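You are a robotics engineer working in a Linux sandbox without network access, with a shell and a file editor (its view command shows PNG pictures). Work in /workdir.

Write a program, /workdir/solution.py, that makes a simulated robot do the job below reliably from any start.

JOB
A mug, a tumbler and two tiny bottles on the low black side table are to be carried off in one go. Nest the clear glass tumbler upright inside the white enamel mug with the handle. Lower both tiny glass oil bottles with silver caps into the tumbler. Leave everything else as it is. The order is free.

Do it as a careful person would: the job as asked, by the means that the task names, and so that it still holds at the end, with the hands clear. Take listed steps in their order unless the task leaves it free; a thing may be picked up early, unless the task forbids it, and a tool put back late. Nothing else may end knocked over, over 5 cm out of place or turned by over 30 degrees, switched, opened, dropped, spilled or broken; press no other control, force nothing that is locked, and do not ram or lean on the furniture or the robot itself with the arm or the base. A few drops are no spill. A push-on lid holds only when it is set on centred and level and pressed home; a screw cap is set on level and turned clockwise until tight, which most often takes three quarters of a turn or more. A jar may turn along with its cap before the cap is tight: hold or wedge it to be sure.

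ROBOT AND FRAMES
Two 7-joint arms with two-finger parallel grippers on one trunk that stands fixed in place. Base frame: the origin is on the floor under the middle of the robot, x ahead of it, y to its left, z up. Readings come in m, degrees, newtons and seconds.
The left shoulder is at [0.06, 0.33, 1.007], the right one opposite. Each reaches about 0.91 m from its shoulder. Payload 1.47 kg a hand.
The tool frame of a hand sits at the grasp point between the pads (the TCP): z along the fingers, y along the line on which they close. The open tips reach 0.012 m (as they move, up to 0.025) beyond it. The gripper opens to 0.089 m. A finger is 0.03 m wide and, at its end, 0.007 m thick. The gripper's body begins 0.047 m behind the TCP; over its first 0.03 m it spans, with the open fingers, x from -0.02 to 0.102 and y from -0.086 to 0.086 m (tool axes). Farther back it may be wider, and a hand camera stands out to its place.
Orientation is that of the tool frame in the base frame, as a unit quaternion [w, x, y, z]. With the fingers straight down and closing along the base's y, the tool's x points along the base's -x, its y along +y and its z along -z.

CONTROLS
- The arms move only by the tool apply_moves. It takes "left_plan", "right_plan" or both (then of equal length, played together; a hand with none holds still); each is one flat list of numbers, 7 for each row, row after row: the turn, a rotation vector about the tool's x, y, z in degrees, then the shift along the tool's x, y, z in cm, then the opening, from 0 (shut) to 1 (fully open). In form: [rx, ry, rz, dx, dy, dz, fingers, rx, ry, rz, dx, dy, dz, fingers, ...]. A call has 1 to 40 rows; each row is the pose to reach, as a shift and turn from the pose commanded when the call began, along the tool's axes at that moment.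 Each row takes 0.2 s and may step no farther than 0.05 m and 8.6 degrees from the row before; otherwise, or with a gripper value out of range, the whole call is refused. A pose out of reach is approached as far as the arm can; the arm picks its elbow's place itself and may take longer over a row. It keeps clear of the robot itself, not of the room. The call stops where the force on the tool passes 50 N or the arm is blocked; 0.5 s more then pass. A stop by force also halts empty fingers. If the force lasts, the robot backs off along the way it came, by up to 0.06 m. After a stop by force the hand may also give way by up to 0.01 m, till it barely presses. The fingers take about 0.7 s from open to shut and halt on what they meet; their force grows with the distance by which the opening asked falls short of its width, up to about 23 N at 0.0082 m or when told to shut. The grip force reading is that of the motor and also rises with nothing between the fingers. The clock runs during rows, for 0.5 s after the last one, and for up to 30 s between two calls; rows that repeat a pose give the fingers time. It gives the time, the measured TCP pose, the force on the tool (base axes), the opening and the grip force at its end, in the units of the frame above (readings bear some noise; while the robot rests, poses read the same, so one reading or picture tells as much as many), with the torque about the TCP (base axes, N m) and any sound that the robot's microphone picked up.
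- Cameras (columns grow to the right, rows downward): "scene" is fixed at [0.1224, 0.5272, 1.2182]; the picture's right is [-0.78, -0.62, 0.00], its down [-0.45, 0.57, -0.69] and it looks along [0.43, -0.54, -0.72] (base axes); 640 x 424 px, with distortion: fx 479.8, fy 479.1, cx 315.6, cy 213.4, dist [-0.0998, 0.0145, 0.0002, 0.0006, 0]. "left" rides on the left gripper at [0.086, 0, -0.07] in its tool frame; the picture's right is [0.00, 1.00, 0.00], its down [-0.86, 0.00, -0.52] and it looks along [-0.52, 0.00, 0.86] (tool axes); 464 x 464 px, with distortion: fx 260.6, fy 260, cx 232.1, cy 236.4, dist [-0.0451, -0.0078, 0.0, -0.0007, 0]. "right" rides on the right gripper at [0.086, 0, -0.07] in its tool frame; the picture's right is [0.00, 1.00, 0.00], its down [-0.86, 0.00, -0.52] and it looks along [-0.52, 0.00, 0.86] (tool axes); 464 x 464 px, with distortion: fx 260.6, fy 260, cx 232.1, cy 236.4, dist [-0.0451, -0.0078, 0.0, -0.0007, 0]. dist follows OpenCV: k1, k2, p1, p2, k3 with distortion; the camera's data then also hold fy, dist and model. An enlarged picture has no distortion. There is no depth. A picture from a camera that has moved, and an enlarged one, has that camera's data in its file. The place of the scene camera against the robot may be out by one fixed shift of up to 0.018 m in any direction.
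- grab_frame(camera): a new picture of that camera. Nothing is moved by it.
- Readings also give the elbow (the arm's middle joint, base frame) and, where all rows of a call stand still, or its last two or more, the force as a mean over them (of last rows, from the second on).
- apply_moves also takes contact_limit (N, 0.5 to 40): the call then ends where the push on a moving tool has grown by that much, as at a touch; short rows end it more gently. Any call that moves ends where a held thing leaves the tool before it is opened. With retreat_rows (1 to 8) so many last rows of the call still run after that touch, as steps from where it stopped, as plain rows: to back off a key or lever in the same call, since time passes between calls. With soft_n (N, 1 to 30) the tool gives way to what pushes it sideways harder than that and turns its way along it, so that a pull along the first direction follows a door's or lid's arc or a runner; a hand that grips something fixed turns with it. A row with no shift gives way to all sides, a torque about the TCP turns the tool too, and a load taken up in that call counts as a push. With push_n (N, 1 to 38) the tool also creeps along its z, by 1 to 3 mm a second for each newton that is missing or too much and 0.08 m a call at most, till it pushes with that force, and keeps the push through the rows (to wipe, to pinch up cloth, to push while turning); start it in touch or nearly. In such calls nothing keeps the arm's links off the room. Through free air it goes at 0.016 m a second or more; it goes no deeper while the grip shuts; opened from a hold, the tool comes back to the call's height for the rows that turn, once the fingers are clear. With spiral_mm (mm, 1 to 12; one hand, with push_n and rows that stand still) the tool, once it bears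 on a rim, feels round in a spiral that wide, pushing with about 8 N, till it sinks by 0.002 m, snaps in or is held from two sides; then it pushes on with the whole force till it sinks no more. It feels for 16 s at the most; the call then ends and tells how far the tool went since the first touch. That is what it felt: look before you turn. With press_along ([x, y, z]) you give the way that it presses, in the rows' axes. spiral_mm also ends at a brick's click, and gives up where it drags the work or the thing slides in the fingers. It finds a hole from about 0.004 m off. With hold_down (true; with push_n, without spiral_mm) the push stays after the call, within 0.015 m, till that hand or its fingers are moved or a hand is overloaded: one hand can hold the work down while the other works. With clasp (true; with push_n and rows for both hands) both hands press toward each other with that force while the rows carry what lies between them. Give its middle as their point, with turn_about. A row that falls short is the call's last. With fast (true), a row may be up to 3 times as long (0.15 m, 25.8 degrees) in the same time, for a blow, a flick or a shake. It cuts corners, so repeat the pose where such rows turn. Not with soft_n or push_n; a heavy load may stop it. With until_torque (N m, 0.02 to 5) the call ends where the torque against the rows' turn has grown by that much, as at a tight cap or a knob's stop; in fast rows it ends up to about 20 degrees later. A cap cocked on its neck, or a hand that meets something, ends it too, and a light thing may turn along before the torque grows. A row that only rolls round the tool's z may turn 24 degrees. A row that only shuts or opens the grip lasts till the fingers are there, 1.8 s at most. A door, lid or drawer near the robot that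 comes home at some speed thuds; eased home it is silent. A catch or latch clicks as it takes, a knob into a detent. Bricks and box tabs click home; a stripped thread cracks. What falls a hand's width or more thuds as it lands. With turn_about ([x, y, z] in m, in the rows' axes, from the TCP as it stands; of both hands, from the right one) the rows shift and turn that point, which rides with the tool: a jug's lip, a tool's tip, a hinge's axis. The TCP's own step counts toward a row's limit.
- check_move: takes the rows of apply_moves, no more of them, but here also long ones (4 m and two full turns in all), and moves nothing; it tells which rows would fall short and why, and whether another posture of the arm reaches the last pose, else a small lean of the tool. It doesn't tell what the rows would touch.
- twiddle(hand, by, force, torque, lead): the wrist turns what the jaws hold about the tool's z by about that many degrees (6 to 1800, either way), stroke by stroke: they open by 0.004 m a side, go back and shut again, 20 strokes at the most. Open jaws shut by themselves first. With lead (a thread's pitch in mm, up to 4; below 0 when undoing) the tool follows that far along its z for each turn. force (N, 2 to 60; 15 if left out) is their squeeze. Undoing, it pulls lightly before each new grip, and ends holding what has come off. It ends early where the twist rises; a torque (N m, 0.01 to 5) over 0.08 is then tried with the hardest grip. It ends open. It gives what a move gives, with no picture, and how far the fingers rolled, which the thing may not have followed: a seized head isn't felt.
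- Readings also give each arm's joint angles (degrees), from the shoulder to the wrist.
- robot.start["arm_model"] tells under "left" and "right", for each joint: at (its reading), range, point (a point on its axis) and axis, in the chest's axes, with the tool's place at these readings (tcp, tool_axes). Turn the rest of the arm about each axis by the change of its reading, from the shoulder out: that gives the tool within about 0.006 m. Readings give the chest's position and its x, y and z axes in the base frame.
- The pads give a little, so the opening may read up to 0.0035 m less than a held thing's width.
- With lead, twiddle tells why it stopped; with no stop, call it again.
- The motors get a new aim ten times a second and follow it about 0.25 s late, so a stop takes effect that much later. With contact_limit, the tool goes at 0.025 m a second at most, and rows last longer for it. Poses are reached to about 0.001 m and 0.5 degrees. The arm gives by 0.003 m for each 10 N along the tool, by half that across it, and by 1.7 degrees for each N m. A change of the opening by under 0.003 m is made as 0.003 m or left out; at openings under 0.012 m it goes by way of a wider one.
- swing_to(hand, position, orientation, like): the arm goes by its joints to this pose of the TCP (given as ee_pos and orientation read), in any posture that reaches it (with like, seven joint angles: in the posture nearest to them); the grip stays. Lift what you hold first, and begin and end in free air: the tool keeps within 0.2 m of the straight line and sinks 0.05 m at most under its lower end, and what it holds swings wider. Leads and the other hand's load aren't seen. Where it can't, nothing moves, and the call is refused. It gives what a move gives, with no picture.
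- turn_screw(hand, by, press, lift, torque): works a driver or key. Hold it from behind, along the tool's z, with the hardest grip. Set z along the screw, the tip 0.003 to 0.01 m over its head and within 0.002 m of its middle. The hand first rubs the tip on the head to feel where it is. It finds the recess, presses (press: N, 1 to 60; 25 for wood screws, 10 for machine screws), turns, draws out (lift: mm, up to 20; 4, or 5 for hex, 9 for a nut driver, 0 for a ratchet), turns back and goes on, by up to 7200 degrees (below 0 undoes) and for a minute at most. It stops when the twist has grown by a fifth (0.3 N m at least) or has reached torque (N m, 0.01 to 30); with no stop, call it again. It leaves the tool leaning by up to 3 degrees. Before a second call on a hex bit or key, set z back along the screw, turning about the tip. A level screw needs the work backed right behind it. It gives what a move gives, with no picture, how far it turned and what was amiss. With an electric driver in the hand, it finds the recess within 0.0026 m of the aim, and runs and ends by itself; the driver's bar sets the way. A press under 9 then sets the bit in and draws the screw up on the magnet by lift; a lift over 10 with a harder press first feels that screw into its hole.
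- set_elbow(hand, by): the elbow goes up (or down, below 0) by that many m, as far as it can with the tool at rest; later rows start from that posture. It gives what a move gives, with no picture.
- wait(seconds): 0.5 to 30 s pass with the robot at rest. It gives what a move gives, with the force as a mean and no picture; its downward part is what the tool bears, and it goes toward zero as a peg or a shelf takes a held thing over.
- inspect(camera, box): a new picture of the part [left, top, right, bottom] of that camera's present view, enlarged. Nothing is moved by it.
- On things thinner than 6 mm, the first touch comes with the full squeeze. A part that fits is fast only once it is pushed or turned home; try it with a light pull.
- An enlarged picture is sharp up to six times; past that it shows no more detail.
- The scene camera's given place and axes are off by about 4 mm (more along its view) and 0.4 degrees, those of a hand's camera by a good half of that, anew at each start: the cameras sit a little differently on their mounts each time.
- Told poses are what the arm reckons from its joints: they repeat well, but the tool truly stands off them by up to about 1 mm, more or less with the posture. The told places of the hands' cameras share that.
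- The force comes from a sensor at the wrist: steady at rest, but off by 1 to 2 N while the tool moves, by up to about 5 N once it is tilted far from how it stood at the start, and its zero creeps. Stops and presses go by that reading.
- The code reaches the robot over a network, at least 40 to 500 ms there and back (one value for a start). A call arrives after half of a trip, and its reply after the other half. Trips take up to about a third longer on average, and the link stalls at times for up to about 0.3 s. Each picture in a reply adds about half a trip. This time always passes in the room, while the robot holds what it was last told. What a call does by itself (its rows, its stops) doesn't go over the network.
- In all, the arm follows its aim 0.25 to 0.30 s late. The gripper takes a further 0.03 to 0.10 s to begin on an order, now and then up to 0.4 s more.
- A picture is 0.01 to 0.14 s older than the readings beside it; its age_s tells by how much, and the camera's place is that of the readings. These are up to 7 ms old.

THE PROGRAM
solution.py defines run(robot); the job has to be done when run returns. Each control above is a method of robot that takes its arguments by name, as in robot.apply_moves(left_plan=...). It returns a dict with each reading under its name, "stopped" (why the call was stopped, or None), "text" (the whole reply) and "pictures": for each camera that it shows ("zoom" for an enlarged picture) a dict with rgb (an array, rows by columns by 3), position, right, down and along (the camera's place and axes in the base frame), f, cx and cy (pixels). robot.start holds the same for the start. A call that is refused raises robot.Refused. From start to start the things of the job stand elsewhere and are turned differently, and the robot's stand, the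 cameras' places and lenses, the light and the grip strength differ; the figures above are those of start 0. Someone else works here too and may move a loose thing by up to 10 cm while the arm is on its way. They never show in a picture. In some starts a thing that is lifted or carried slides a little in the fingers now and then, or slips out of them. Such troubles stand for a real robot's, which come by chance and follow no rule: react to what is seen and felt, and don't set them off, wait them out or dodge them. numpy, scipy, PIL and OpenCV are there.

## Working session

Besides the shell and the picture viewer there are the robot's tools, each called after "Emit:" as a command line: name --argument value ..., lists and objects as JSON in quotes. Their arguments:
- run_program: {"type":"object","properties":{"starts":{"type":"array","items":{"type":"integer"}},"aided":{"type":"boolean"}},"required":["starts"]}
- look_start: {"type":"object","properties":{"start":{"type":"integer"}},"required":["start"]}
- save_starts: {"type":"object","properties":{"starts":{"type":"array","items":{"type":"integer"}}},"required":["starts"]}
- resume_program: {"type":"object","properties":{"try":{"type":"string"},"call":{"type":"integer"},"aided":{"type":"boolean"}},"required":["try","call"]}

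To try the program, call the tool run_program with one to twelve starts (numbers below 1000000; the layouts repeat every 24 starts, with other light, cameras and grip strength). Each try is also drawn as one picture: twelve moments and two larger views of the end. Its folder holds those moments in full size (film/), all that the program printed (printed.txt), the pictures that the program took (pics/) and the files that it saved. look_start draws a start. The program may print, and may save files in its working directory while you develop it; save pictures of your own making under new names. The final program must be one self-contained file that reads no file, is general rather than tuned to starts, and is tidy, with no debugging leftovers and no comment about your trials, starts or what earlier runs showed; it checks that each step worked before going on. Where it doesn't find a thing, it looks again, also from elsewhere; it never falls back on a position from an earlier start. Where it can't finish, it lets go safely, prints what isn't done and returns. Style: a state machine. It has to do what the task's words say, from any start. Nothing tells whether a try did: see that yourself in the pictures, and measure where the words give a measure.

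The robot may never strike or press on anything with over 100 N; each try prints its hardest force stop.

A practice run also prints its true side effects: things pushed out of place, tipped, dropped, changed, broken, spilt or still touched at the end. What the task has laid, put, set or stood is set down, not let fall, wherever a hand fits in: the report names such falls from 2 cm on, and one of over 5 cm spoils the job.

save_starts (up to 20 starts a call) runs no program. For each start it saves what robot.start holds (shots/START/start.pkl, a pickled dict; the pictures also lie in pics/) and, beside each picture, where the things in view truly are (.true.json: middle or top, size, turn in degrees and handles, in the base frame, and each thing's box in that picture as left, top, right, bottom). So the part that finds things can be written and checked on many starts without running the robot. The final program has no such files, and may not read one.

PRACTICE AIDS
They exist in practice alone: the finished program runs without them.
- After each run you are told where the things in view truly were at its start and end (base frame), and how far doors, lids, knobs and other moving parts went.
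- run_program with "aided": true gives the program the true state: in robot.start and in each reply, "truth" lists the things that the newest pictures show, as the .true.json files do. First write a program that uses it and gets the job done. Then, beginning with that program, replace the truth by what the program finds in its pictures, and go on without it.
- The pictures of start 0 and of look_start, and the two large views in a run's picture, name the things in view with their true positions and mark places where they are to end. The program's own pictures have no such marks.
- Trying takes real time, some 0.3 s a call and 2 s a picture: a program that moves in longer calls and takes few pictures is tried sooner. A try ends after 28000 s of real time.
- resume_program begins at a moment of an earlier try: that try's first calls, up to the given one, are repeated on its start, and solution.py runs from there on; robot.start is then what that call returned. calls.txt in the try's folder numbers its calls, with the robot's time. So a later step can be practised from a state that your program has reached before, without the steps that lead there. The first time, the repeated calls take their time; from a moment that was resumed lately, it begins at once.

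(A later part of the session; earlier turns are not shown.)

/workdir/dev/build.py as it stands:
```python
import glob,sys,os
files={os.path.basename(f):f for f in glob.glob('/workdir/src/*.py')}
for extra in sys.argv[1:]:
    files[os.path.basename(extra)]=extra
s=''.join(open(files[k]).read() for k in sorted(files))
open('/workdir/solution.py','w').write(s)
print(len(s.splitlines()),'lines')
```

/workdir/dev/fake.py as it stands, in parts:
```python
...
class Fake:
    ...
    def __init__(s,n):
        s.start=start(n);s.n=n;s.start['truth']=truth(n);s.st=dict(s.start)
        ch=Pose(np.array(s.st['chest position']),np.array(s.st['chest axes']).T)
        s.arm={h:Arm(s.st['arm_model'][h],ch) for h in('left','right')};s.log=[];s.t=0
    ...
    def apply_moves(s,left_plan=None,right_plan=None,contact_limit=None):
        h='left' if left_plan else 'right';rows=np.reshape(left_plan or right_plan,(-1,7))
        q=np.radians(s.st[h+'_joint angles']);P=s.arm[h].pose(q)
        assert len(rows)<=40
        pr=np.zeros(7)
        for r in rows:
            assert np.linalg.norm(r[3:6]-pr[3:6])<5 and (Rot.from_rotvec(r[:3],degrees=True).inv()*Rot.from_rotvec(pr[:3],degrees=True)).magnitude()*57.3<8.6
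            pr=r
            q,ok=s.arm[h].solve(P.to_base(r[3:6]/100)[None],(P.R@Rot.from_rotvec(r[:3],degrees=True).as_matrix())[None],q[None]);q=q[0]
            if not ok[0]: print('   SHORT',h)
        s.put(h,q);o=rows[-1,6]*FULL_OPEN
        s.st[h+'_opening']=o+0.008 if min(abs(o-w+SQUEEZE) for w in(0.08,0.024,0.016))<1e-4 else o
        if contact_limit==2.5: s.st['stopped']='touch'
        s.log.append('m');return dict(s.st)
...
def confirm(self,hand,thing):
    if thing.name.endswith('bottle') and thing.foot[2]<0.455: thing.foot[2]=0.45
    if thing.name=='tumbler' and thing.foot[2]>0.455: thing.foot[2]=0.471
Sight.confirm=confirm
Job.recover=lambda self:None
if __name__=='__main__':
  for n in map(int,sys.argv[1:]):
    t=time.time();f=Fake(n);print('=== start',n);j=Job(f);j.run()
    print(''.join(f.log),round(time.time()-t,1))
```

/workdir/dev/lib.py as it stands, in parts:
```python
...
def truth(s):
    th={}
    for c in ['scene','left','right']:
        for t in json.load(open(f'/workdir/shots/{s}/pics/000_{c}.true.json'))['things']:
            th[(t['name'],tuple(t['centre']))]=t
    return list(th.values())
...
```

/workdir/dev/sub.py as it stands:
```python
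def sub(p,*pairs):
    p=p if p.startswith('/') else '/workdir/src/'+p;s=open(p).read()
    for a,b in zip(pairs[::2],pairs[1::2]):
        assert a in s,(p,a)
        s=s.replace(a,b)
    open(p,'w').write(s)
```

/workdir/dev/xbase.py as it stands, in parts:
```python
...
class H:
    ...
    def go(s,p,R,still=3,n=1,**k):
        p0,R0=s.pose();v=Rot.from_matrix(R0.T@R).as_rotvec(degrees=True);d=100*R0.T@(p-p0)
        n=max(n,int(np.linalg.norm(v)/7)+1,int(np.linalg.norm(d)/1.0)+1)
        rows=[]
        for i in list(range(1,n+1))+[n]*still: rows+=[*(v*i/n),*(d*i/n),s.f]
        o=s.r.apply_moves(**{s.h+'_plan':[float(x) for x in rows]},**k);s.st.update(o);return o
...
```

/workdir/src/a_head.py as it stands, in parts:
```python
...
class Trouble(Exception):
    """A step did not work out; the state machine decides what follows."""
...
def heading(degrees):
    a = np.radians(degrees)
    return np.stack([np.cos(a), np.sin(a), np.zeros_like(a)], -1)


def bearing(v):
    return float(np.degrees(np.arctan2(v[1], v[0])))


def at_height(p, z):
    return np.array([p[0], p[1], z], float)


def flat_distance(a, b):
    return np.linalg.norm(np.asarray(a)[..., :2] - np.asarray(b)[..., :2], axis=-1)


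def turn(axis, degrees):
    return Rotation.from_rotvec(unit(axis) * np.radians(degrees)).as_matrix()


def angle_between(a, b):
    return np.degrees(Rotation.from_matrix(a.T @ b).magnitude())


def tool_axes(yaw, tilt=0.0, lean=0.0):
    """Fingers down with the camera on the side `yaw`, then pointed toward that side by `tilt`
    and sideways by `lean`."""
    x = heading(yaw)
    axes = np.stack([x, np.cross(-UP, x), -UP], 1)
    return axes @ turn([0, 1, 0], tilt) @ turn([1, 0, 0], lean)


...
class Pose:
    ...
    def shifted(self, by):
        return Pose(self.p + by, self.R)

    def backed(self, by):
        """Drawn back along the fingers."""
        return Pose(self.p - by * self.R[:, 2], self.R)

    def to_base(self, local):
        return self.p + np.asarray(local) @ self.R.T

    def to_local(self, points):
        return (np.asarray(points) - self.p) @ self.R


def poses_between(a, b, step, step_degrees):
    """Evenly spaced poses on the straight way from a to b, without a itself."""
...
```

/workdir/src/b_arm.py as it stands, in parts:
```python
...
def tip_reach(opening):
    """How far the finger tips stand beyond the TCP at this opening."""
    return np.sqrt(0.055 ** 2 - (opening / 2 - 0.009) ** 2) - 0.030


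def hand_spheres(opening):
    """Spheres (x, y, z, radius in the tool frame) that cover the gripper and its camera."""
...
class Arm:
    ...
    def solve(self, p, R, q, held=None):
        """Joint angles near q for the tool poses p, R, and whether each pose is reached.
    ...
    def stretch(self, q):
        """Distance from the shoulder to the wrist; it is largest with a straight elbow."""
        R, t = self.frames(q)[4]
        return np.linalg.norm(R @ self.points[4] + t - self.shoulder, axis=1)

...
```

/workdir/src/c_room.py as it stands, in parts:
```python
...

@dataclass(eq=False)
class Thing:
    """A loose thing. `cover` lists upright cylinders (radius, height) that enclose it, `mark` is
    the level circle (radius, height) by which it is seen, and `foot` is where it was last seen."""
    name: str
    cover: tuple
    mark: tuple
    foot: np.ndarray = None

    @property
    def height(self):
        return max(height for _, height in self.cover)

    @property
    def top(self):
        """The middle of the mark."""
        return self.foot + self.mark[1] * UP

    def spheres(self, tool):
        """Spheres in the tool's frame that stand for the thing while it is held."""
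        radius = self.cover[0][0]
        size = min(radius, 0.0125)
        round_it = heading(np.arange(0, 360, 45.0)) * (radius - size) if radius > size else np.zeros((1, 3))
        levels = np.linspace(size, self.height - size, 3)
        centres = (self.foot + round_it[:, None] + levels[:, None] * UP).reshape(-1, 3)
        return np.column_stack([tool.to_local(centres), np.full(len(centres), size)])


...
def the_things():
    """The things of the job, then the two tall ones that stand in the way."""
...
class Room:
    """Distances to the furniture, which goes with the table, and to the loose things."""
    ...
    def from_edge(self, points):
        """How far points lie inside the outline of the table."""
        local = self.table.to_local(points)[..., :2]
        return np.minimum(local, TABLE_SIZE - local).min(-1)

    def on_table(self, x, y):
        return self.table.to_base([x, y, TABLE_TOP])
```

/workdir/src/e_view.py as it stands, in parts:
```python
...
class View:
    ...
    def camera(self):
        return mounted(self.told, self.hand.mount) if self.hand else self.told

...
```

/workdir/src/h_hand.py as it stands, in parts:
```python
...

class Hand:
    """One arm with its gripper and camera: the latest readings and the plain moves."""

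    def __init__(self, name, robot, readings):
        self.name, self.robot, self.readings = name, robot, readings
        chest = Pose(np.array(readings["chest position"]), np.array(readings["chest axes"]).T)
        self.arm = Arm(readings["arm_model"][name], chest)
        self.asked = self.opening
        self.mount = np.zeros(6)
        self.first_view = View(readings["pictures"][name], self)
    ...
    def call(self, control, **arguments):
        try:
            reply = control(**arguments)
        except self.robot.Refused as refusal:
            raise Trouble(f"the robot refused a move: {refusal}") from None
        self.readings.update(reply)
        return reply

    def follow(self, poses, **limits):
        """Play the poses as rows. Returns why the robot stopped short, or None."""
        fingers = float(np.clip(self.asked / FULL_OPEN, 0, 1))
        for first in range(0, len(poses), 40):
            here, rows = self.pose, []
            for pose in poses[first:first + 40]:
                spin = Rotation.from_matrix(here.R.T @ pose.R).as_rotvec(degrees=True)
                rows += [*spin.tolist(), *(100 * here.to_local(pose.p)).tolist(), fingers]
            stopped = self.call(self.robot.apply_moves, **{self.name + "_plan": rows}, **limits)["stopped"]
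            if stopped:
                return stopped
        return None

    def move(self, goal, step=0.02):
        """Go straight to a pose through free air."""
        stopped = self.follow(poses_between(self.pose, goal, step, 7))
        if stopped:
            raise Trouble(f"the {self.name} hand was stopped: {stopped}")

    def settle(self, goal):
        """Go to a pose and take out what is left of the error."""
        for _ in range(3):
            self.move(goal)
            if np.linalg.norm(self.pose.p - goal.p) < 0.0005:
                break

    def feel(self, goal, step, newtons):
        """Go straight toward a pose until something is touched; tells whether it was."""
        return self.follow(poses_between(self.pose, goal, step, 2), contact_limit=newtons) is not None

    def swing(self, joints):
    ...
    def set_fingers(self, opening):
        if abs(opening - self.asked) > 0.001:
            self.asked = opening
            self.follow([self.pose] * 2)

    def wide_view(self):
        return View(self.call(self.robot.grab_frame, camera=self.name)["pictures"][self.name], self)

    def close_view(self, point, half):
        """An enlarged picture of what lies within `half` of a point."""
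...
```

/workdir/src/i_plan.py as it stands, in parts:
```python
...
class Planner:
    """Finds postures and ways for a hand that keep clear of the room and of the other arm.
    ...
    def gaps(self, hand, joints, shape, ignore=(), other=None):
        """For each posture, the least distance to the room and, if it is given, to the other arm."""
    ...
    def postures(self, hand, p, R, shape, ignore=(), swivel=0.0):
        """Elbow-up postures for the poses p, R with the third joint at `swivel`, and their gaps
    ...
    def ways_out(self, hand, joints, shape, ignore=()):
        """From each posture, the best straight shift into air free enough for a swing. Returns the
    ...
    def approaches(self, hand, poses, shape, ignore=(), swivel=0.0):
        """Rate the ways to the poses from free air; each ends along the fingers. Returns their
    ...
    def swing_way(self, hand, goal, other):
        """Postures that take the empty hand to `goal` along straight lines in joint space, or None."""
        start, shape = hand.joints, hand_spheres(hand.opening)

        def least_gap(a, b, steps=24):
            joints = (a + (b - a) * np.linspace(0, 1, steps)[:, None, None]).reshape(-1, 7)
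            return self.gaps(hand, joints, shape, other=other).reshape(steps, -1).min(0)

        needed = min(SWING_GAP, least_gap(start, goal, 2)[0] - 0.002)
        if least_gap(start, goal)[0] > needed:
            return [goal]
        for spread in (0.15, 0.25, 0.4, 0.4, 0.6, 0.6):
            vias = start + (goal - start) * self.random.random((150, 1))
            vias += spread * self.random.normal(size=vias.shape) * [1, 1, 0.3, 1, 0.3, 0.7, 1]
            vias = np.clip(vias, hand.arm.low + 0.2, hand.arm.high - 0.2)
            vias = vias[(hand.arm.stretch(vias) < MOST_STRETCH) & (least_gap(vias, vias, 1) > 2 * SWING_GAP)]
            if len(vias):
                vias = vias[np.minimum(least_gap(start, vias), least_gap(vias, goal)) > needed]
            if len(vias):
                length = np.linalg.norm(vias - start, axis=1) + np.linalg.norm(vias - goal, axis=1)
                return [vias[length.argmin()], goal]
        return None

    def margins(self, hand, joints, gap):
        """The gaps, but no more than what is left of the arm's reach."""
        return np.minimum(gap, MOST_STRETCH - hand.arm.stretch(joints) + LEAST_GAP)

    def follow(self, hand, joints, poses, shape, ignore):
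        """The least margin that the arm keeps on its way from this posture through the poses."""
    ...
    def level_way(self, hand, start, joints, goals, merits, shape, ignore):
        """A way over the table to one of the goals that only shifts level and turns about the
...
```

View /workdir/dev/sheet.jpg

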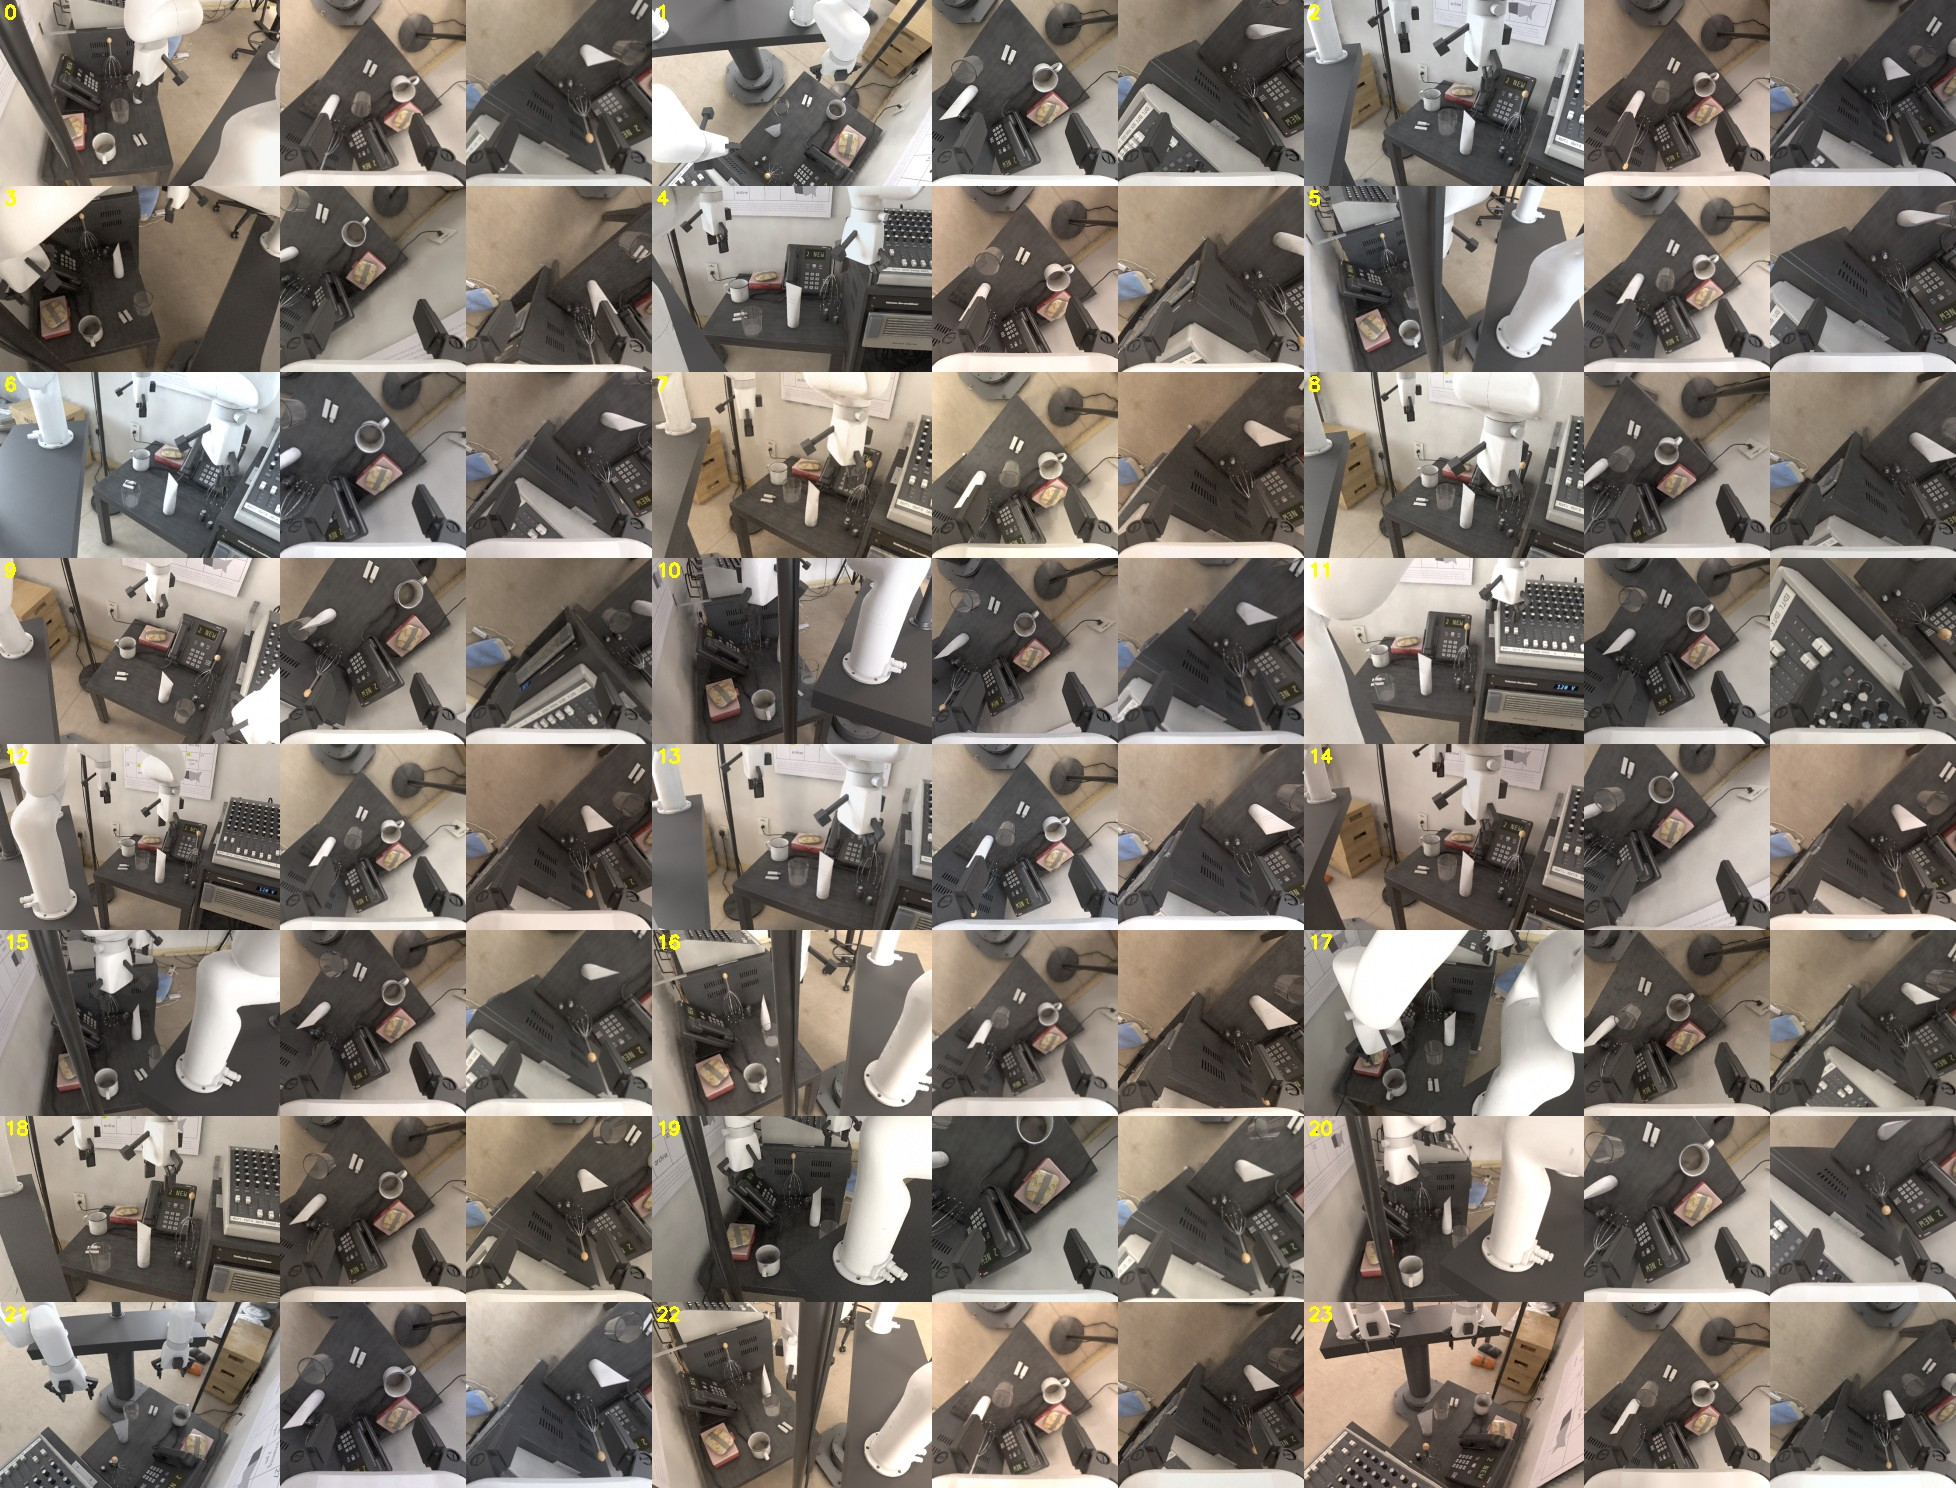

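```bash
cd /workdir/dev; python3 - <<'E'
from sub import sub
sub('h_hand.py',
'''    @property
    def force(self):
        return np.array(self.readings[self.name + "_contact_force"])

''','',
'''            stopped = self.call(self.robot.apply_moves, **{self.name + "_plan": rows}, **limits)["stopped"]
            if stopped:
                return stopped
        return None

    def move(self, goal, step=0.02):
        """Go straight to a pose through free air."""
        stopped = self.follow(poses_between(self.pose, goal, step, 7))
        if stopped:
            raise Trouble(f"the {self.name} hand was stopped: {stopped}")
''','''            stopped = self.call(self.robot.apply_moves, **{self.name + "_plan": rows}, **limits)["stopped"]
            if self.load and ("left the tool" in (stopped or "") or self.opening < self.load.opening - 0.004):
                lost, self.load = self.load, None
                raise Trouble(f"the {lost.thing.name} slipped out of the fingers")
            if stopped:
                return stopped
        return None

    def travel(self, poses):
        """Go through poses in free air."""
        stopped = self.follow(poses)
        if stopped:
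            raise Trouble(f"the {self.name} hand was stopped: {stopped}")

    def move(self, goal, step=0.02):
        self.travel(poses_between(self.pose, goal, step, 7))
''',
'''        """Go straight toward a pose until something is touched; tells whether it was."""
        return self.follow(poses_between(self.pose, goal, step, 2), contact_limit=newtons) is not None
''','''        """Go straight toward a pose until something is touched; tells whether it was. A moving
        tool reads stray forces, so a stop only counts if it comes again at the same place."""
        stops = []
        while self.follow(poses_between(self.pose, goal, step, 2), contact_limit=newtons):
            if any(np.linalg.norm(self.pose.p - stop) < 0.002 for stop in stops):
                return True
            stops.append(self.pose.p)
        return False

    def weigh(self, sink=0.0):
        """Sink a little, stand still and tell the mean upward force on the tool."""
        self.travel([self.pose.shifted(-sink * UP)] * 3)
        return self.readings[self.name + "_mean force"][2]

    def creep(self, lowest, free):
        """Sink in tiny steps to a height, or to the lightest touch; tells whether there was one.
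        `free` is what the tool weighs in the air."""
        for _ in range(round((self.pose.p[2] - lowest) / CREEP_STEP)):
            if self.weigh(CREEP_STEP) > free + LIGHT_TOUCH:
                return True
        return False
''',
'''class Hand:
''','''CREEP_STEP = 0.0007
LIGHT_TOUCH = 0.6       # newtons


class Hand:
''',
'''            self.follow([self.pose] * 2)''','''            self.travel([self.pose] * 2)''')
sub('i_plan.py',
'''        for spread in (0.15, 0.25, 0.4, 0.4, 0.6, 0.6):
            vias = start + (goal - start) * self.random.random((150, 1))
            vias += spread * self.random.normal(size=vias.shape) * [1, 1, 0.3, 1, 0.3, 0.7, 1]
            vias = np.clip(vias, hand.arm.low + 0.2, hand.arm.high - 0.2)
            vias = vias[(hand.arm.stretch(vias) < MOST_STRETCH) & (least_gap(vias, vias, 1) > 2 * SWING_GAP)]
            if len(vias):
                vias = vias[np.minimum(least_gap(start, vias), least_gap(vias, goal)) > needed]
            if len(vias):
                length = np.linalg.norm(vias - start, axis=1) + np.linalg.norm(vias - goal, axis=1)
                return [vias[length.argmin()], goal]
        return None
''','''        for spread in (0.15, 0.25, 0.4, 0.4, 0.6, 0.6):
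            vias = start + (goal - start) * self.random.random((150, 1))
            vias += spread * self.random.normal(size=vias.shape) * [1, 1, 0.3, 1, 0.3, 0.7, 1]
            vias = np.clip(vias, hand.arm.low + 0.2, hand.arm.high - 0.2)
            roomy = (hand.arm.stretch(vias) < MOST_STRETCH) & (least_gap(vias, vias, 1) > 1.5 * SWING_GAP)
            firsts, seconds = (vias[roomy & (least_gap(end, vias) > needed)] for end in (start, goal))
            ways = np.array([(start, a, b, goal) for a in firsts for b in seconds])
            if len(ways):
                length = np.linalg.norm(np.diff(ways, axis=1), axis=2).sum(1)
                ways = ways[np.argsort(length)[::1 + len(ways) // 200]]
                clear = ways[least_gap(ways[:, 1], ways[:, 2]) > needed]
                if len(clear):
                    return list(clear[0, 1:])
        return None
''')
E
cat > /workdir/src/k_job.py <<'E'
# ---------------------------------------------------------------- the job

ROOMY = 0.007           # a margin beyond which no better plan is looked for
SQUEEZE = 0.009         # asked under a thing's width for the full grip
WEDGE = 0.022           # the tumbler may bind in the mug up to this far over its seat
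TWISTS = (0, 13, 6.5, -6.5)
DEEPEST_TIPS = 0.047    # how far the nearly shut fingers fit into the tumbler
OFF_MIDDLE = 0.017      # where a bottle stands in the tumbler
MOST_SETBACKS = 10
# Points on the table (x, y) that each hand looks at, and from which side (degrees from straight out).
SURVEY = {"left": ((0.30, 0.15, -100), (0.14, 0.14, 0), (0.20, 0.22, 100)),
          "right": ((0.35, 0.10, -100), (0.47, 0.10, 0), (0.42, 0.18, 100))}


@dataclass
class Transfer:
    """What is to be picked up, how it may be gripped and where it may go."""
    thing: Thing
    grasps: list            # tool poses
    width: float            # of the part that is gripped
    opening: float          # of the fingers while they close in and draw back
    carry_height: float     # of the thing's foot
    aims: object            # tool axes -> [(place for the thing's foot, merit of that place)]
    finish: object          # the state that sets it down
    into: tuple = ()        # what it goes into, innermost first, and what else is in there
    likings: object = 0.0   # added to the merits of the grasps
    # Filled in by planning:
    margin: float = 0.0     # the least room that the plan leaves
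    hand: Hand = None
    posture: np.ndarray = None
    grasp: Pose = None
    way: list = None        # from the lifted grasp to over the aim


@dataclass
class Load:
    """What a hand holds, its foot in the tool's frame and the opening on it."""
    thing: Thing
    offset: np.ndarray
    opening: float


class Job:
    """The state machine. Each state is a method that returns the next state, or None at the end."""

    def __init__(self, robot):
        readings = dict(robot.start)
        self.hands = [Hand(name, robot, readings) for name in ("left", "right")]
        self.things = the_things()
        self.mug, self.tumbler, self.tall, self.short = self.things[:4]
        self.room = Room(None, self.things)
        self.planner = Planner(self.room)
        self.sight = Sight(self.hands, self.room)
        self.transfer = None
        self.resting = set()
        self.setbacks = 0

    def run(self):
        state = self.orient
        while state:
            try:
                state = state()
            except Trouble as trouble:
                print(f"{state.__name__}: {trouble}")
                self.setbacks += 1
                state = self.recover if self.setbacks < MOST_SETBACKS else self.give_up

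    @property
    def hand(self):
        """The hand that does the present transfer."""
        return self.transfer.hand

    # ------------------------------------------------------------ states: looking and choosing

    def orient(self):
        views = [hand.first_view for hand in self.hands]
        for hand in self.hands:
            hand.move(Pose(at_height(hand.pose.p, 0.96), hand.pose.R))
            views.append(hand.wide_view())
        self.sight.find_table(views)
        return self.survey

    def survey(self):
        views = []
        for hand in self.hands[::-1]:
            self.use(hand)
            for x, y, side in SURVEY[hand.name][::1 if hand.joints[6] < 0 else -1]:
                self.go_to_viewpoint(hand, self.room.on_table(x, y), side)
                views.append(hand.wide_view())
        self.sight.find_things(views)
        return self.choose

    def choose(self):
        if not self.nested():
            options = [self.plan(self.nesting())]
        elif not self.waiting():
            return self.check
        else:
            options = []
            for bottle in self.waiting():
                options.append(self.plan(self.lowering(bottle)))
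                if options[-1].margin < ROOMY:
                    options.append(self.plan(self.fetching(bottle)))
                if any(option.hand for option in options):
                    break
        best = max(options, key=lambda option: option.margin)
        if best.hand is None:
            raise Trouble(f"no hand can take the {best.thing.name} to where it belongs")
        self.transfer = best
        print("grasp", best.thing.name, best.hand.name, round(best.margin, 4), round(bearing(best.grasp.R[:, 0]) + 45), round(np.degrees(np.arccos(-best.grasp.R[2, 2]))), np.degrees(best.posture).round())
        return self.approach

    def check(self):
        self.look_into_mug()
        return self.leave if self.nested() and not self.waiting() else self.choose

    def leave(self):
        for hand in self.hands:
            self.rest(hand)
        print("The tumbler is nested in the mug and both bottles are in the tumbler.")
        return None

    # ------------------------------------------------------------ states: one transfer

    def approach(self):
        transfer, hand, thing = self.transfer, self.hand, self.transfer.thing
        self.use(hand)
        self.swing(hand, transfer.posture)
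        hand.asked = transfer.opening
        hand.move(transfer.grasp.backed(LOOK_BACK))
        planned = thing.foot
        self.confirm(hand, thing)
        if flat_distance(thing.foot, planned) > 0.005:
            return self.choose
        transfer.grasp = transfer.grasp.shifted(thing.foot - planned)
        return self.grip

    def grip(self):
        transfer, hand, thing = self.transfer, self.hand, self.transfer.thing
        hand.settle(transfer.grasp.backed(LOOK_BACK - 0.01))
        if hand.feel(transfer.grasp, 0.005, 4.0):
            raise Trouble(f"the fingers met something on their way to the {thing.name}")
        hand.settle(transfer.grasp)
        hand.set_fingers(transfer.width - SQUEEZE)
        if not -0.0045 < hand.opening - transfer.width < 0.002:
            raise Trouble(f"the fingers did not close on the {thing.name} as they should")
        hand.load = Load(thing, hand.pose.to_local(thing.foot), hand.opening)
        hand.move(Pose(at_height(transfer.grasp.p, transfer.way[0].p[2]), transfer.grasp.R), 0.012)
        return self.carry

    def carry(self):
        transfer, hand = self.transfer, self.hand
        hand.travel(transfer.way[1:])
        hand.move(transfer.way[-1])
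        self.sight.check_load(hand)
        if transfer.into and not self.sight.confirm(hand, transfer.into[0]):
            return self.seek
        return transfer.finish

    def seek(self):
        """The mug is not where it was: look for it from here, then from where the load was taken."""
        transfer, hand = self.transfer, self.hand
        self.setbacks += 1
        for way in (transfer.way[-1:], transfer.way[::-1]):
            hand.travel(way)
            if self.setbacks < MOST_SETBACKS and self.sight.find_mug_again(hand):
                joints = self.planner.postures(hand, way[-1].p[None], way[-1].R[None], hand_spheres(0.0),
                                               swivel=transfer.posture[2])[0][0]
                onward = self.route(hand, transfer, way[-1], joints, hand.load.offset)[0]
                if onward:
                    hand.travel(onward)
                    transfer.way = transfer.way[:len(transfer.way) + 1 - len(way)] + onward
                    if self.sight.confirm(hand, transfer.into[0]):
                        return transfer.finish
                    break
        raise Trouble("the mug is not where it was")

    def seat(self):
        """Neither the tumbler nor the mug is quite round, so the tumbler sinks deepest at some turns only."""
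        hand, foot = self.hand, self.mug.foot + NESTED_FOOT * UP
        seats = [self.placing(foot, twist) for twist in TWISTS]
        hand.settle(seats[0].shifted((self.mug.mark[1] - NESTED_FOOT + 0.004) * UP))
        free = hand.weigh()
        if hand.feel(seats[0].shifted(WEDGE * UP), 0.003, 4.0):
            raise Trouble("the tumbler does not go into the mug")

        def sink(seat):
            hand.settle(seat.shifted(WEDGE * UP))
            hand.creep(seat.p[2] + 0.004, free)
            return hand.pose.p[2] - seat.p[2]

        heights = []
        for seat in seats:
            heights.append(sink(seat))
            if heights[-1] < 0.007:
                break
            hand.move(seat.shifted((WEDGE + 0.001) * UP))
            for _ in range(10):     # the mug may cling to the tumbler for a moment
                if hand.weigh() > free - LIGHT_TOUCH / 2:
                    break
        else:
            sink(seats[np.argmin(heights)])
        hand.follow(poses_between(hand.pose, hand.pose.shifted(-0.010 * UP), 0.001, 2), contact_limit=5.0)
        print("seat heights", np.round(heights, 4), round(hand.pose.p[2] - seats[0].p[2], 4))
        self.let_go(FULL_OPEN)
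        self.confirm(hand, self.tumbler)
        self.confirm(hand, self.mug)
        return self.choose

    def stand(self):
        self.set_down()
        self.confirm(self.hand, self.transfer.thing)
        return self.choose

    def lower(self):
        transfer, hand = self.transfer, self.hand
        floor = self.placing(transfer.aims(hand.pose.R)[0][0])
        deepest = self.tumbler.top[2] - DEEPEST_TIPS + tip_reach(hand.opening)
        hand.settle(Pose(at_height(floor.p, hand.pose.p[2]), floor.R))
        if not hand.feel(Pose(at_height(floor.p, max(floor.p[2] + 0.004, deepest)), floor.R), 0.003, 3.0):
            hand.creep(max(floor.p[2] - 0.004, deepest), hand.weigh())
        print("bottle over floor", (hand.pose.p - floor.p).round(4))
        self.let_go(transfer.width + 0.005)
        hand.asked = FULL_OPEN
        hand.move(hand.pose.backed(0.05))
        return self.check

    # ------------------------------------------------------------ states: after a setback

    def recover(self):
        if self.room.table is None:
            return self.orient
        self.clear_hand()
        return self.survey

    def give_up(self):
        try:
            self.clear_hand()
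            for hand in self.hands if self.room.table else ():
                self.rest(hand)
        except Trouble as trouble:
            print(f"give_up: {trouble}")
        undone = ["nesting the tumbler in the mug"] * (not self.nested())
        undone += [f"lowering the {bottle.name} into the tumbler" for bottle in self.waiting()]
        print("Not done:", "; ".join(undone) or "the last check")
        return None

    def clear_hand(self):
        """Break off the transfer: put back what is held, open the fingers and draw back."""
        if self.transfer is None:
            return
        transfer, hand = self.transfer, self.hand
        if hand.load:
            hand.move(Pose(at_height(hand.pose.p, transfer.way[0].p[2]), hand.pose.R), 0.005)
            here = np.argmin([flat_distance(pose.p, hand.pose.p) + 0.002 * angle_between(pose.R, hand.pose.R)
                              for pose in transfer.way])
            hand.move(transfer.way[here])
            hand.travel(transfer.way[here::-1])
            self.set_down()
        elif hand.asked < transfer.width + 0.001:
            hand.set_fingers(transfer.opening)
            hand.move(hand.pose.backed(LOOK_BACK), 0.01)
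        self.transfer = None

    # ------------------------------------------------------------ what is where

    def nested(self):
        return self.tumbler.within(self.mug, 0.008)

    def waiting(self):
        """The bottles that are not in the tumbler yet."""
        return [bottle for bottle in (self.tall, self.short) if not bottle.within(self.tumbler, 0.035)]

    def confirm(self, hand, thing):
        if not self.sight.confirm(hand, thing):
            raise Trouble(f"the {thing.name} is not where it was")

    def look_into_mug(self):
        hand = min(self.hands, key=lambda hand: flat_distance(hand.arm.shoulder, self.mug.foot))
        self.use(hand)
        poses, wishes = [], []
        for yaw, tilt in itertools.product(range(0, 360, 15), (0, 15)):
            R = tool_axes(yaw, tilt)
            poses.append(Pose(self.tumbler.top + 0.20 * UP - R @ hand.camera.p, R))
            wishes.append(-1e-4 * angle_between(R, hand.pose.R))
        self.swing_to_best(hand, poses, np.array(wishes))
        self.confirm(hand, self.tumbler)
        self.sight.look_into(hand)

    # ------------------------------------------------------------ the transfers

    def nesting(self):
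        """The transfer of the tumbler, taken by its outside, into the mug."""
        slants = list(itertools.product(range(0, 360, 10), (0, -12, 12)))
        grasps = [Pose(self.tumbler.top - 0.023 * UP, tool_axes(*slant)).backed(tip_reach(0.079)) for slant in slants]
        return Transfer(self.tumbler, grasps, 0.080, FULL_OPEN, self.mug.top[2] + 0.014,
                        lambda R: [(self.mug.foot + NESTED_FOOT * UP, 0.0)], self.seat, (self.mug,),
                        np.array([-0.003 * bool(tilt) for _, tilt in slants]))

    def fetching(self, bottle):
        """The transfer of a bottle, taken by its body with slanted fingers, to a free spot."""
        grip = bottle.foot + bottle.body_grip * UP
        grasps = [Pose(grip, tool_axes(yaw, tilt)).backed(tip_reach(0.024) - 0.008)
                  for yaw in range(0, 360, 5) for tilt in (35, 45, 55)]
        spots = self.free_spots(bottle)
        return Transfer(bottle, grasps, 0.024, 0.035, TABLE_TOP + 0.012, lambda R: spots, self.stand)

    def lowering(self, bottle):
        """The transfer of a bottle by its cap to one side of the tumbler's floor, clear of the other bottle."""
        other = self.tall if bottle is self.short else self.short
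        side = 1 if bottle is self.short else -1

        def aims(R):
            foot = self.tumbler.foot + GLASS_FLOOR * UP + side * OFF_MIDDLE * heading(bearing(R[:, 0]))
            return [(foot, 4 * min(flat_distance(foot, other.foot), 0.04))]

        tcp = bottle.foot + (bottle.cap_grip + tip_reach(0.016)) * UP
        grasps = [Pose(tcp - side * 0.007 * heading(yaw), tool_axes(yaw)) for yaw in range(0, 360, 15)]
        return Transfer(bottle, grasps, 0.016, 0.034, self.tumbler.top[2] + 0.012, aims, self.lower,
                        (self.tumbler, self.mug) + (other,) * (other not in self.waiting()))

    def free_spots(self, bottle):
        """Bare places on the table that the hand which reaches the tumbler can reach from above."""
        spots = np.array([self.room.on_table(x, y) for x in np.arange(0.05, 0.5, 0.025)
                          for y in np.arange(0.055, 0.2, 0.025)])
        space = self.sight.bare_around(spots)
        for thing in self.things:
            space = np.minimum(space, flat_distance(spots, thing.foot) - thing.cover[0][0] - 0.015)
        spots, space = spots[space > 0.025], space[space > 0.025]
        hand = min(self.hands, key=lambda hand: flat_distance(hand.arm.shoulder, self.tumbler.foot))
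        poses = [Pose(spot + 0.047 * UP, tool_axes(yaw)) for spot in spots for yaw in range(0, 360, 30)]
        merit = self.planner.approaches(hand, poses, hand_spheres(0.034), (bottle,))[0].reshape(len(spots), -1).max(1)
        liking = merit + 0.2 * np.minimum(space, 0.05) + 0.1 * np.minimum(self.room.from_edge(spots), 0.1)
        return [(spots[k], liking[k]) for k in np.flatnonzero(merit > ROOMY + 0.004)]

    def route(self, hand, transfer, start, joints, offset):
        """The level way from the lifted pose to over the best aim, and the least margin on it."""
        thing = transfer.thing
        finals, wishes = [], []
        for spin in range(-SPINS, SPINS + 1, 15):
            R = turn(UP, spin) @ start.R
            for foot, wish in transfer.aims(R):
                finals.append(Pose(foot - R @ offset, R))
                wishes.append(wish)
        merits = wishes + self.planner.approaches(hand, finals, hand_spheres(transfer.opening),
                                                  (thing, *transfer.into), joints[2])[0]
        possible = np.flatnonzero(merits > -np.inf)
        if not len(possible):
            return None, -np.inf
        goals = [Pose(at_height(finals[k].p, start.p[2]), finals[k].R) for k in possible]
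        shape = np.vstack([hand_spheres(transfer.width), thing.spheres(Pose(thing.foot - start.R @ offset, start.R))])
        return self.planner.level_way(hand, start, joints, goals, merits[possible], shape, (thing,))

    def plan(self, transfer):
        """Settle on the hand and the grasp that leave the most room over the whole transfer."""
        thing, options = transfer.thing, []
        for hand, swivel in itertools.product(self.hands, (0.0, 0.45, -0.45)):
            merit, joints = self.planner.approaches(hand, transfer.grasps, hand_spheres(transfer.opening),
                                                    (thing,), swivel)
            liking = transfer.likings - 0.0005 * np.abs(joints - hand.joints).max(1) - 0.004 * abs(swivel)
            options += [(merit[k] + liking[k], merit[k], hand, transfer.grasps[k], joints[k])
                        for k in np.argsort(-merit - liking)[:3] if merit[k] > -np.inf]
        for _, merit, hand, grasp, joints in sorted(options, key=lambda option: -option[0]):
            if merit > transfer.margin + 0.002:
                lifted = grasp.shifted((transfer.carry_height - thing.foot[2]) * UP)
                there, reached = hand.arm.solve(lifted.p[None], lifted.R[None], joints[None], held=2)
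                if reached[0]:
                    way, margin = self.route(hand, transfer, lifted, there[0], grasp.to_local(thing.foot))
                    if min(merit, margin) > transfer.margin:
                        transfer.margin, transfer.way = min(merit, margin), [lifted, *way]
                        transfer.hand, transfer.grasp, transfer.posture = hand, grasp, joints
            if transfer.margin > ROOMY:
                break
        return transfer

    # ------------------------------------------------------------ moving the empty hand

    def swing(self, hand, joints):
        other = self.hands[hand is self.hands[0]]
        shape = hand_spheres(hand.opening)
        if self.planner.gaps(hand, hand.joints[None], shape)[0] < SWING_GAP:
            ends, gap = self.planner.ways_out(hand, hand.joints[None], shape)
            if gap[0] > -np.inf:
                hand.move(hand.arm.pose(ends[0]))
        way = self.planner.swing_way(hand, joints, other)
        if way is None:
            raise Trouble(f"no clear way for the {hand.name} arm")
        self.resting.discard(hand)
        for goal in way:
            start = hand.joints
            if np.abs(goal - start).max() > 0.02:
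                pieces = int(np.abs(goal - start)[:6].max() / np.radians(60)) + 1
                for k in range(1, pieces + 1):
                    hand.swing(start + (goal - start) * k / pieces)

    def swing_to_best(self, hand, poses, wishes):
        p, R = np.array([pose.p for pose in poses]), np.array([pose.R for pose in poses])
        joints, gap = self.planner.postures(hand, p, R, hand_spheres(FULL_OPEN))
        merit = np.where(gap > SWING_GAP, np.minimum(gap, 2 * SWING_GAP) + wishes, -np.inf)
        if not np.isfinite(merit.max()):
            raise Trouble(f"the {hand.name} hand finds no free pose")
        self.swing(hand, joints[merit.argmax()])

    def rest(self, hand):
        if hand not in self.resting:
            wish = 0 if hand.name == "left" else -30
            yaws = wish + np.arange(-45, 46, 15)
            poses = [Pose(at_height(hand.arm.shoulder + 0.31 * heading(yaw), 0.95), tool_axes(yaw)) for yaw in yaws]
            self.swing_to_best(hand, poses, -1e-5 * np.abs(yaws - wish))
            self.resting.add(hand)

    def use(self, hand):
        """Get the other hand out of the way."""
        self.rest(self.hands[hand is self.hands[0]])

    def go_to_viewpoint(self, hand, target, side):
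        """Look down on a point, with the camera turned by about `side` from straight out."""
        poses, wishes = [], []
        for off, tilt, distance in itertools.product(range(-60, 61, 15), (10, 20, 30, 40, 50), (0.38, 0.44, 0.5)):
            R = tool_axes(bearing(target - hand.arm.shoulder) + side + off, tilt)
            poses.append(Pose(target - R @ (hand.camera.p + distance * hand.camera.R[:, 2]), R))
            wishes.append(-2e-4 * (abs(off) + abs(tilt - 25)) - 0.1 * distance)
        self.swing_to_best(hand, poses, np.array(wishes))

    # ------------------------------------------------------------ setting down

    def placing(self, foot, twist=0.0):
        """The tool's pose that brings the load's foot to this place, with the load upright."""
        grasp, hand = self.transfer.grasp, self.hand
        R = turn(UP, bearing((hand.pose.R @ grasp.R.T)[:, 0]) + twist) @ grasp.R
        return Pose(foot - R @ hand.load.offset, R)

    def set_down(self):
        """Stand the load on the table right under the hand."""
        hand = self.hand
        down = self.placing(at_height(hand.pose.to_base(hand.load.offset), TABLE_TOP))
        if not (hand.feel(down.shifted(0.004 * UP), 0.003, 4.0) or hand.creep(down.p[2] - 0.006, hand.weigh())):
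            print(f"the {hand.load.thing.name} is let go without a touch")
        print("set down", (hand.pose.p - down.p).round(4))
        self.let_go(self.transfer.opening)

    def let_go(self, opening):
        hand = self.hand
        hand.load.thing.foot = hand.pose.to_base(hand.load.offset)
        hand.load = None
        hand.set_fingers(opening)
        hand.move(hand.pose.backed(LOOK_BACK), 0.01)


def run(robot):
    Job(robot).run()
E
python3 - <<'E'
from sub import sub
sub('c_room.py','''    def spheres(self, tool):''','''    def within(self, vessel, slack):
        """Whether the foot is inside the vessel, no farther than `slack` from its axis."""
        return (self.foot is not None and vessel.foot is not None
                and flat_distance(self.foot, vessel.foot) < slack and self.foot[2] < vessel.top[2] - 0.03)

    def spheres(self, tool):''',
'''@dataclass(eq=False)
class Thing:''','''NESTED_FOOT = 0.021     # the nested tumbler's foot over the table
GLASS_FLOOR = 0.011     # the tumbler's inner floor over its foot


@dataclass(eq=False)
class Thing:''')
E
cat > stub/j_sight.py <<'E'
class Sight:
    def __init__(self, hands, room):
        self.hands, self.room = hands, room
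        self.readings = hands[0].readings
        self.known = {}
        self.log = []
        self.absorb()
        for h in hands:
            def wrap(f, h=h):
                def g(control, **k):
                    r = f(control, **k)
                    self.absorb()
                    if "pictures" in r and control.__name__ in ("inspect", "grab_frame") if hasattr(control, "__name__") else False:
                        pass
                    return r
                return g
            h.call = wrap(h.call)

    def absorb(self):
        for t in self.readings.get("truth", []):
            n = t["name"]
            if n == "small oil bottle":
                n = "tall bottle" if max(t["size"]) > 0.03 else "short bottle"
            n = {"enamel mug": "mug", "hand cream tube": "tube", "wire head massager": "massager"}.get(n, n)
            if "foot_top_z" in t and n in ("mug", "tumbler", "tall bottle", "short bottle", "tube", "massager"):
                c = np.array([*t["centre"][:2], t["foot_top_z"][0]])
                if n == "mug":
                    c = c - 0.016 * heading(t["yaw"])
                if n in self.known and n in ("mug", "tube", "massager") and np.linalg.norm(c - self.known[n][0]) > 0.006:
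                    print("  !", n, "shifted", (1000 * (c - self.known[n][0])).round(), "at", self.readings["clock"])
                self.known[n] = (c, t["tilt"], t["yaw"])
        self.readings["truth"] = []

    def note(self, kind, views, thing=None, **more):
        import pickle
        for v in views:
            self.log.append(dict(kind=kind, thing=thing and thing.name, expected=thing and thing.foot, hand=v.hand.name, rgb=v.rgb.astype(np.uint8), told=(v.told.p, v.told.R),
                                 tool=(v.tool.p, v.tool.R), focal=v.focal, centre=v.centre, dist=v.dist, visible=v.visible > 0, known=dict(self.known), clock=self.readings["clock"], **more))
        pickle.dump(self.log, open("log.pkl", "wb"))

    def find_table(self, views):
        R = turn(UP, -45)
        self.room.table = Pose(at_height(self.known["mug"][0], 0) - R @ [0.085, 0.258, 0], R)
        self.note("table", views)

    def find_things(self, views):
        self.note("survey", views)
        for t in self.room.things:
            if t.name in self.known:
                if t.foot is not None and np.linalg.norm(t.foot - self.known[t.name][0]) > 0.003:
                    print("  survey", t.name, (1000 * (self.known[t.name][0] - t.foot)).round(), "tilt", self.known[t.name][1], self.room.table.to_local(self.known[t.name][0]).round(3))
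                t.foot = self.known[t.name][0]
                if self.known[t.name][1] > 30:
                    print("  LYING", t.name)
                    raise SystemExit

    def confirm(self, hand, thing):
        view = hand.close_view(thing.top, thing.mark[0] + 0.025)
        self.note("confirm", [view], thing, loaded=bool(hand.load))
        new, tilt, yaw = self.known[thing.name]
        if np.linalg.norm(new - thing.foot) > 0.0025 or tilt > 2:
            print("  confirm", thing.name, (1000 * (new - thing.foot)).round(1), "tilt", tilt, "at", self.readings["clock"])
        if flat_distance(new, thing.foot) > 0.015 or tilt > 30:
            return False
        thing.foot = new
        return True

    def check_load(self, hand):
        thing, foot = hand.load.thing, hand.pose.to_base(hand.load.offset)
        view = hand.close_view(foot + thing.mark[1] * (0.75 if thing.name == "tumbler" else 0.6) * UP, thing.mark[0] + 0.025)
        self.note("held", [view], thing, foot=foot)
        new, tilt, yaw = self.known[thing.name]
        if np.linalg.norm(new - foot) > 0.002 or tilt > 1:
            print("  SLID", thing.name, (1000 * (new - foot) @ hand.pose.R).round(1), "tilt", tilt)
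            hand.load.offset = hand.pose.to_local(new)

    def find_mug_again(self, hand):
        self.note("seek", [hand.wide_view()])
        mug = self.room.things[0]
        for t in self.room.things[:4]:
            if t is not hand.load.thing:
                t.foot = self.known[t.name][0]
        return True

    def look_into(self, hand):
        tumbler = self.room.things[1]
        self.note("into", [hand.close_view(tumbler.top, 0.05)])
        for t in self.room.things[2:4]:
            new, tilt, yaw = self.known[t.name]
            if t.within(tumbler, 0.035):
                print("  inside", t.name, (1000 * (new - t.foot)).round(1), "tilt", tilt)
            t.foot = new

    def bare_around(self, spots):
        return flat_distance(spots, self.room.on_table(0.127, 0.118)) - 0.04


E
python3 - <<'E'
from sub import sub
sub('/workdir/dev/fake.py',
"if contact_limit==2.5: s.st['stopped']='touch'","s.st[h+'_mean force']=[0,0,0]",
'''    if thing.name=='tumbler' and thing.foot[2]>0.455: thing.foot[2]=0.471
Sight.confirm=confirm
''','''    if thing.name=='tumbler' and thing.foot[2]>0.455: thing.foot[2]=0.471
    return True
Sight.confirm=confirm
Sight.note=Sight.check_load=Sight.look_into=lambda *a,**k:None
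_ft=Sight.find_things
def ft(self,views):
    _ft(self,views);self.room.things[4].foot = self.room.on_table(0.35, 0.098);self.room.things[5].foot = self.room.on_table(0.496, 0.213)
Sight.find_things=ft
''',"s.start['truth']=truth(n);s.st=dict(s.start)","s.st=dict(s.start);s.start['truth']=truth(n)")
E
python3 build.py stub/j_sight.py; (python3 fake.py 0 1 3 5 > o1.txt 2>&1 &  python3 fake.py 6 9 10 18 > o2.txt 2>&1; wait); cat o1.txt o2.txt | grep -v -E "^(grip|set down|seat|bottle over|ss|ms|.*without a touch)" | uniq | cut -c1-150
```

```text
1320 lines
=== start 0
grasp tumbler left 0.012 -75 0 [ 24.  43.   0. 114.  -0.  23. -96.]
grasp tall bottle right 0.0051 80 45 [  8.  68.   0. 118. -24. -51.  -4.]
grasp tall bottle left 0.012 60 0 [ 24.  39.   0. 130.  -0.  11.  39.]
grasp short bottle right 0.0129 50 45 [ 24.  70.   0. 117.  17. -52.   3.]
grasp short bottle left 0.012 45 0 [ 33.  44.   0. 123.  -0.  13.  33.]
The tumbler is nested in the mug and both bottles are in the tumbler.
mGmGssGsGssGsssGsGsGsmmmmmmmmmmmmmmmmmmmmmmmmmmmmmmmmmmmmmmmmmssssssmmmmmmmmmmmmmmmmmmmmmmmmmmssssssmmmmmmmmmmmmmmmmmmmmmmmmmssssssmmmmmmmmmmmmmmmmmmm
=== start 1
grasp tumbler left 0.012 -25 0 [ 22.  29.   0. 148.  -0.   4. -48.]
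grasp tall bottle right 0.0056 80 45 [ 37.  69.   0. 111.   2. -45.   0.]
grasp tall bottle left 0.012 -60 0 [ 30.  51.   0. 102.  -0.  27. -75.]
grasp short bottle left 0.0054 50 45 [ 34.  82.  26.  85.  61. -57. -34.]
grasp short bottle left 0.012 30 0 [  3.  40.   0. 135.  -0.   5. -12.]
The tumbler is nested in the mug and both bottles are in the tumbler.
mGmGssGssGssGssssGsGsGsmmmmmmmmmmmmmmmmmmmmmmmmmmmmmmmmmmmmmmmmmsssssmmmmmmmmmmmmmmmmmmmmmmmmmmsssssmmmmmmmmmmmmmmmmmmmmmmmmmssssmmmmmmmmmmmmmmmmmmmmm
=== start 3
  LYING tube
=== start 6
grasp tumbler left 0.012 -55 0 [ 16.  25.   0. 164.  -0.  -8. -84.]
grasp tall bottle right 0.0047 80 45 [ 45.  69.   0. 112.  10. -46.   0.]
grasp tall bottle left 0.012 -60 0 [ 29.  45.   0. 115.   0.  20. -77.]
grasp short bottle left 0.0129 50 45 [ 54.  72.   0. 106.  61. -44.  -3.]
grasp short bottle left 0.012 60 0 [ 37.  48.   0. 113.   0.  19.  52.]
The tumbler is nested in the mug and both bottles are in the tumbler.
mGmGssGssGssGssssGsGsGsmmmmmmmmmmmmmmmmmmmmmmmmmmmmmmmmmmmmmmmmmsssssmmmmmmmmmmmmmmmmmmmmmmmmmmsssssmmmmmmmmmmmmmmmmmmmmmmmmmssssmmmmmmmmmmmmmmmmmmmmm
=== start 9
grasp tumbler left 0.0095 -75 0 [ 35.  53.   0.  92.  -0.  35. -85.]
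grasp tall bottle right 0.0025 80 45 [  3.  75.  26. 106.   2. -39. -36.]
grasp tall bottle left 0.012 60 0 [ 10.  39.   0. 129.  -0.  12.  25.]
grasp short bottle right 0.0052 50 35 [ 57.  75. -26.  82. 124.  -2. -74.]
   SHORT right
grasp short bottle left 0.012 105 0 [32. 68.  0. 70. -0. 42. 92.]
The tumbler is nested in the mug and both bottles are in the tumbler.
mGmGsssGssGssGssssGsGsGsmmmmmmmmmmmmmmmmmmmmmmmmmmmmmmmmmmmmmmmmmmssssssmmmmmmmmmmmmmmmmmmmmmmmmmmsssssmmmmmmmmmmmmmmmmmmmmmmmmmsssssmmmmmmmmmmmmmmmmm
=== start 10
  LYING tube
```

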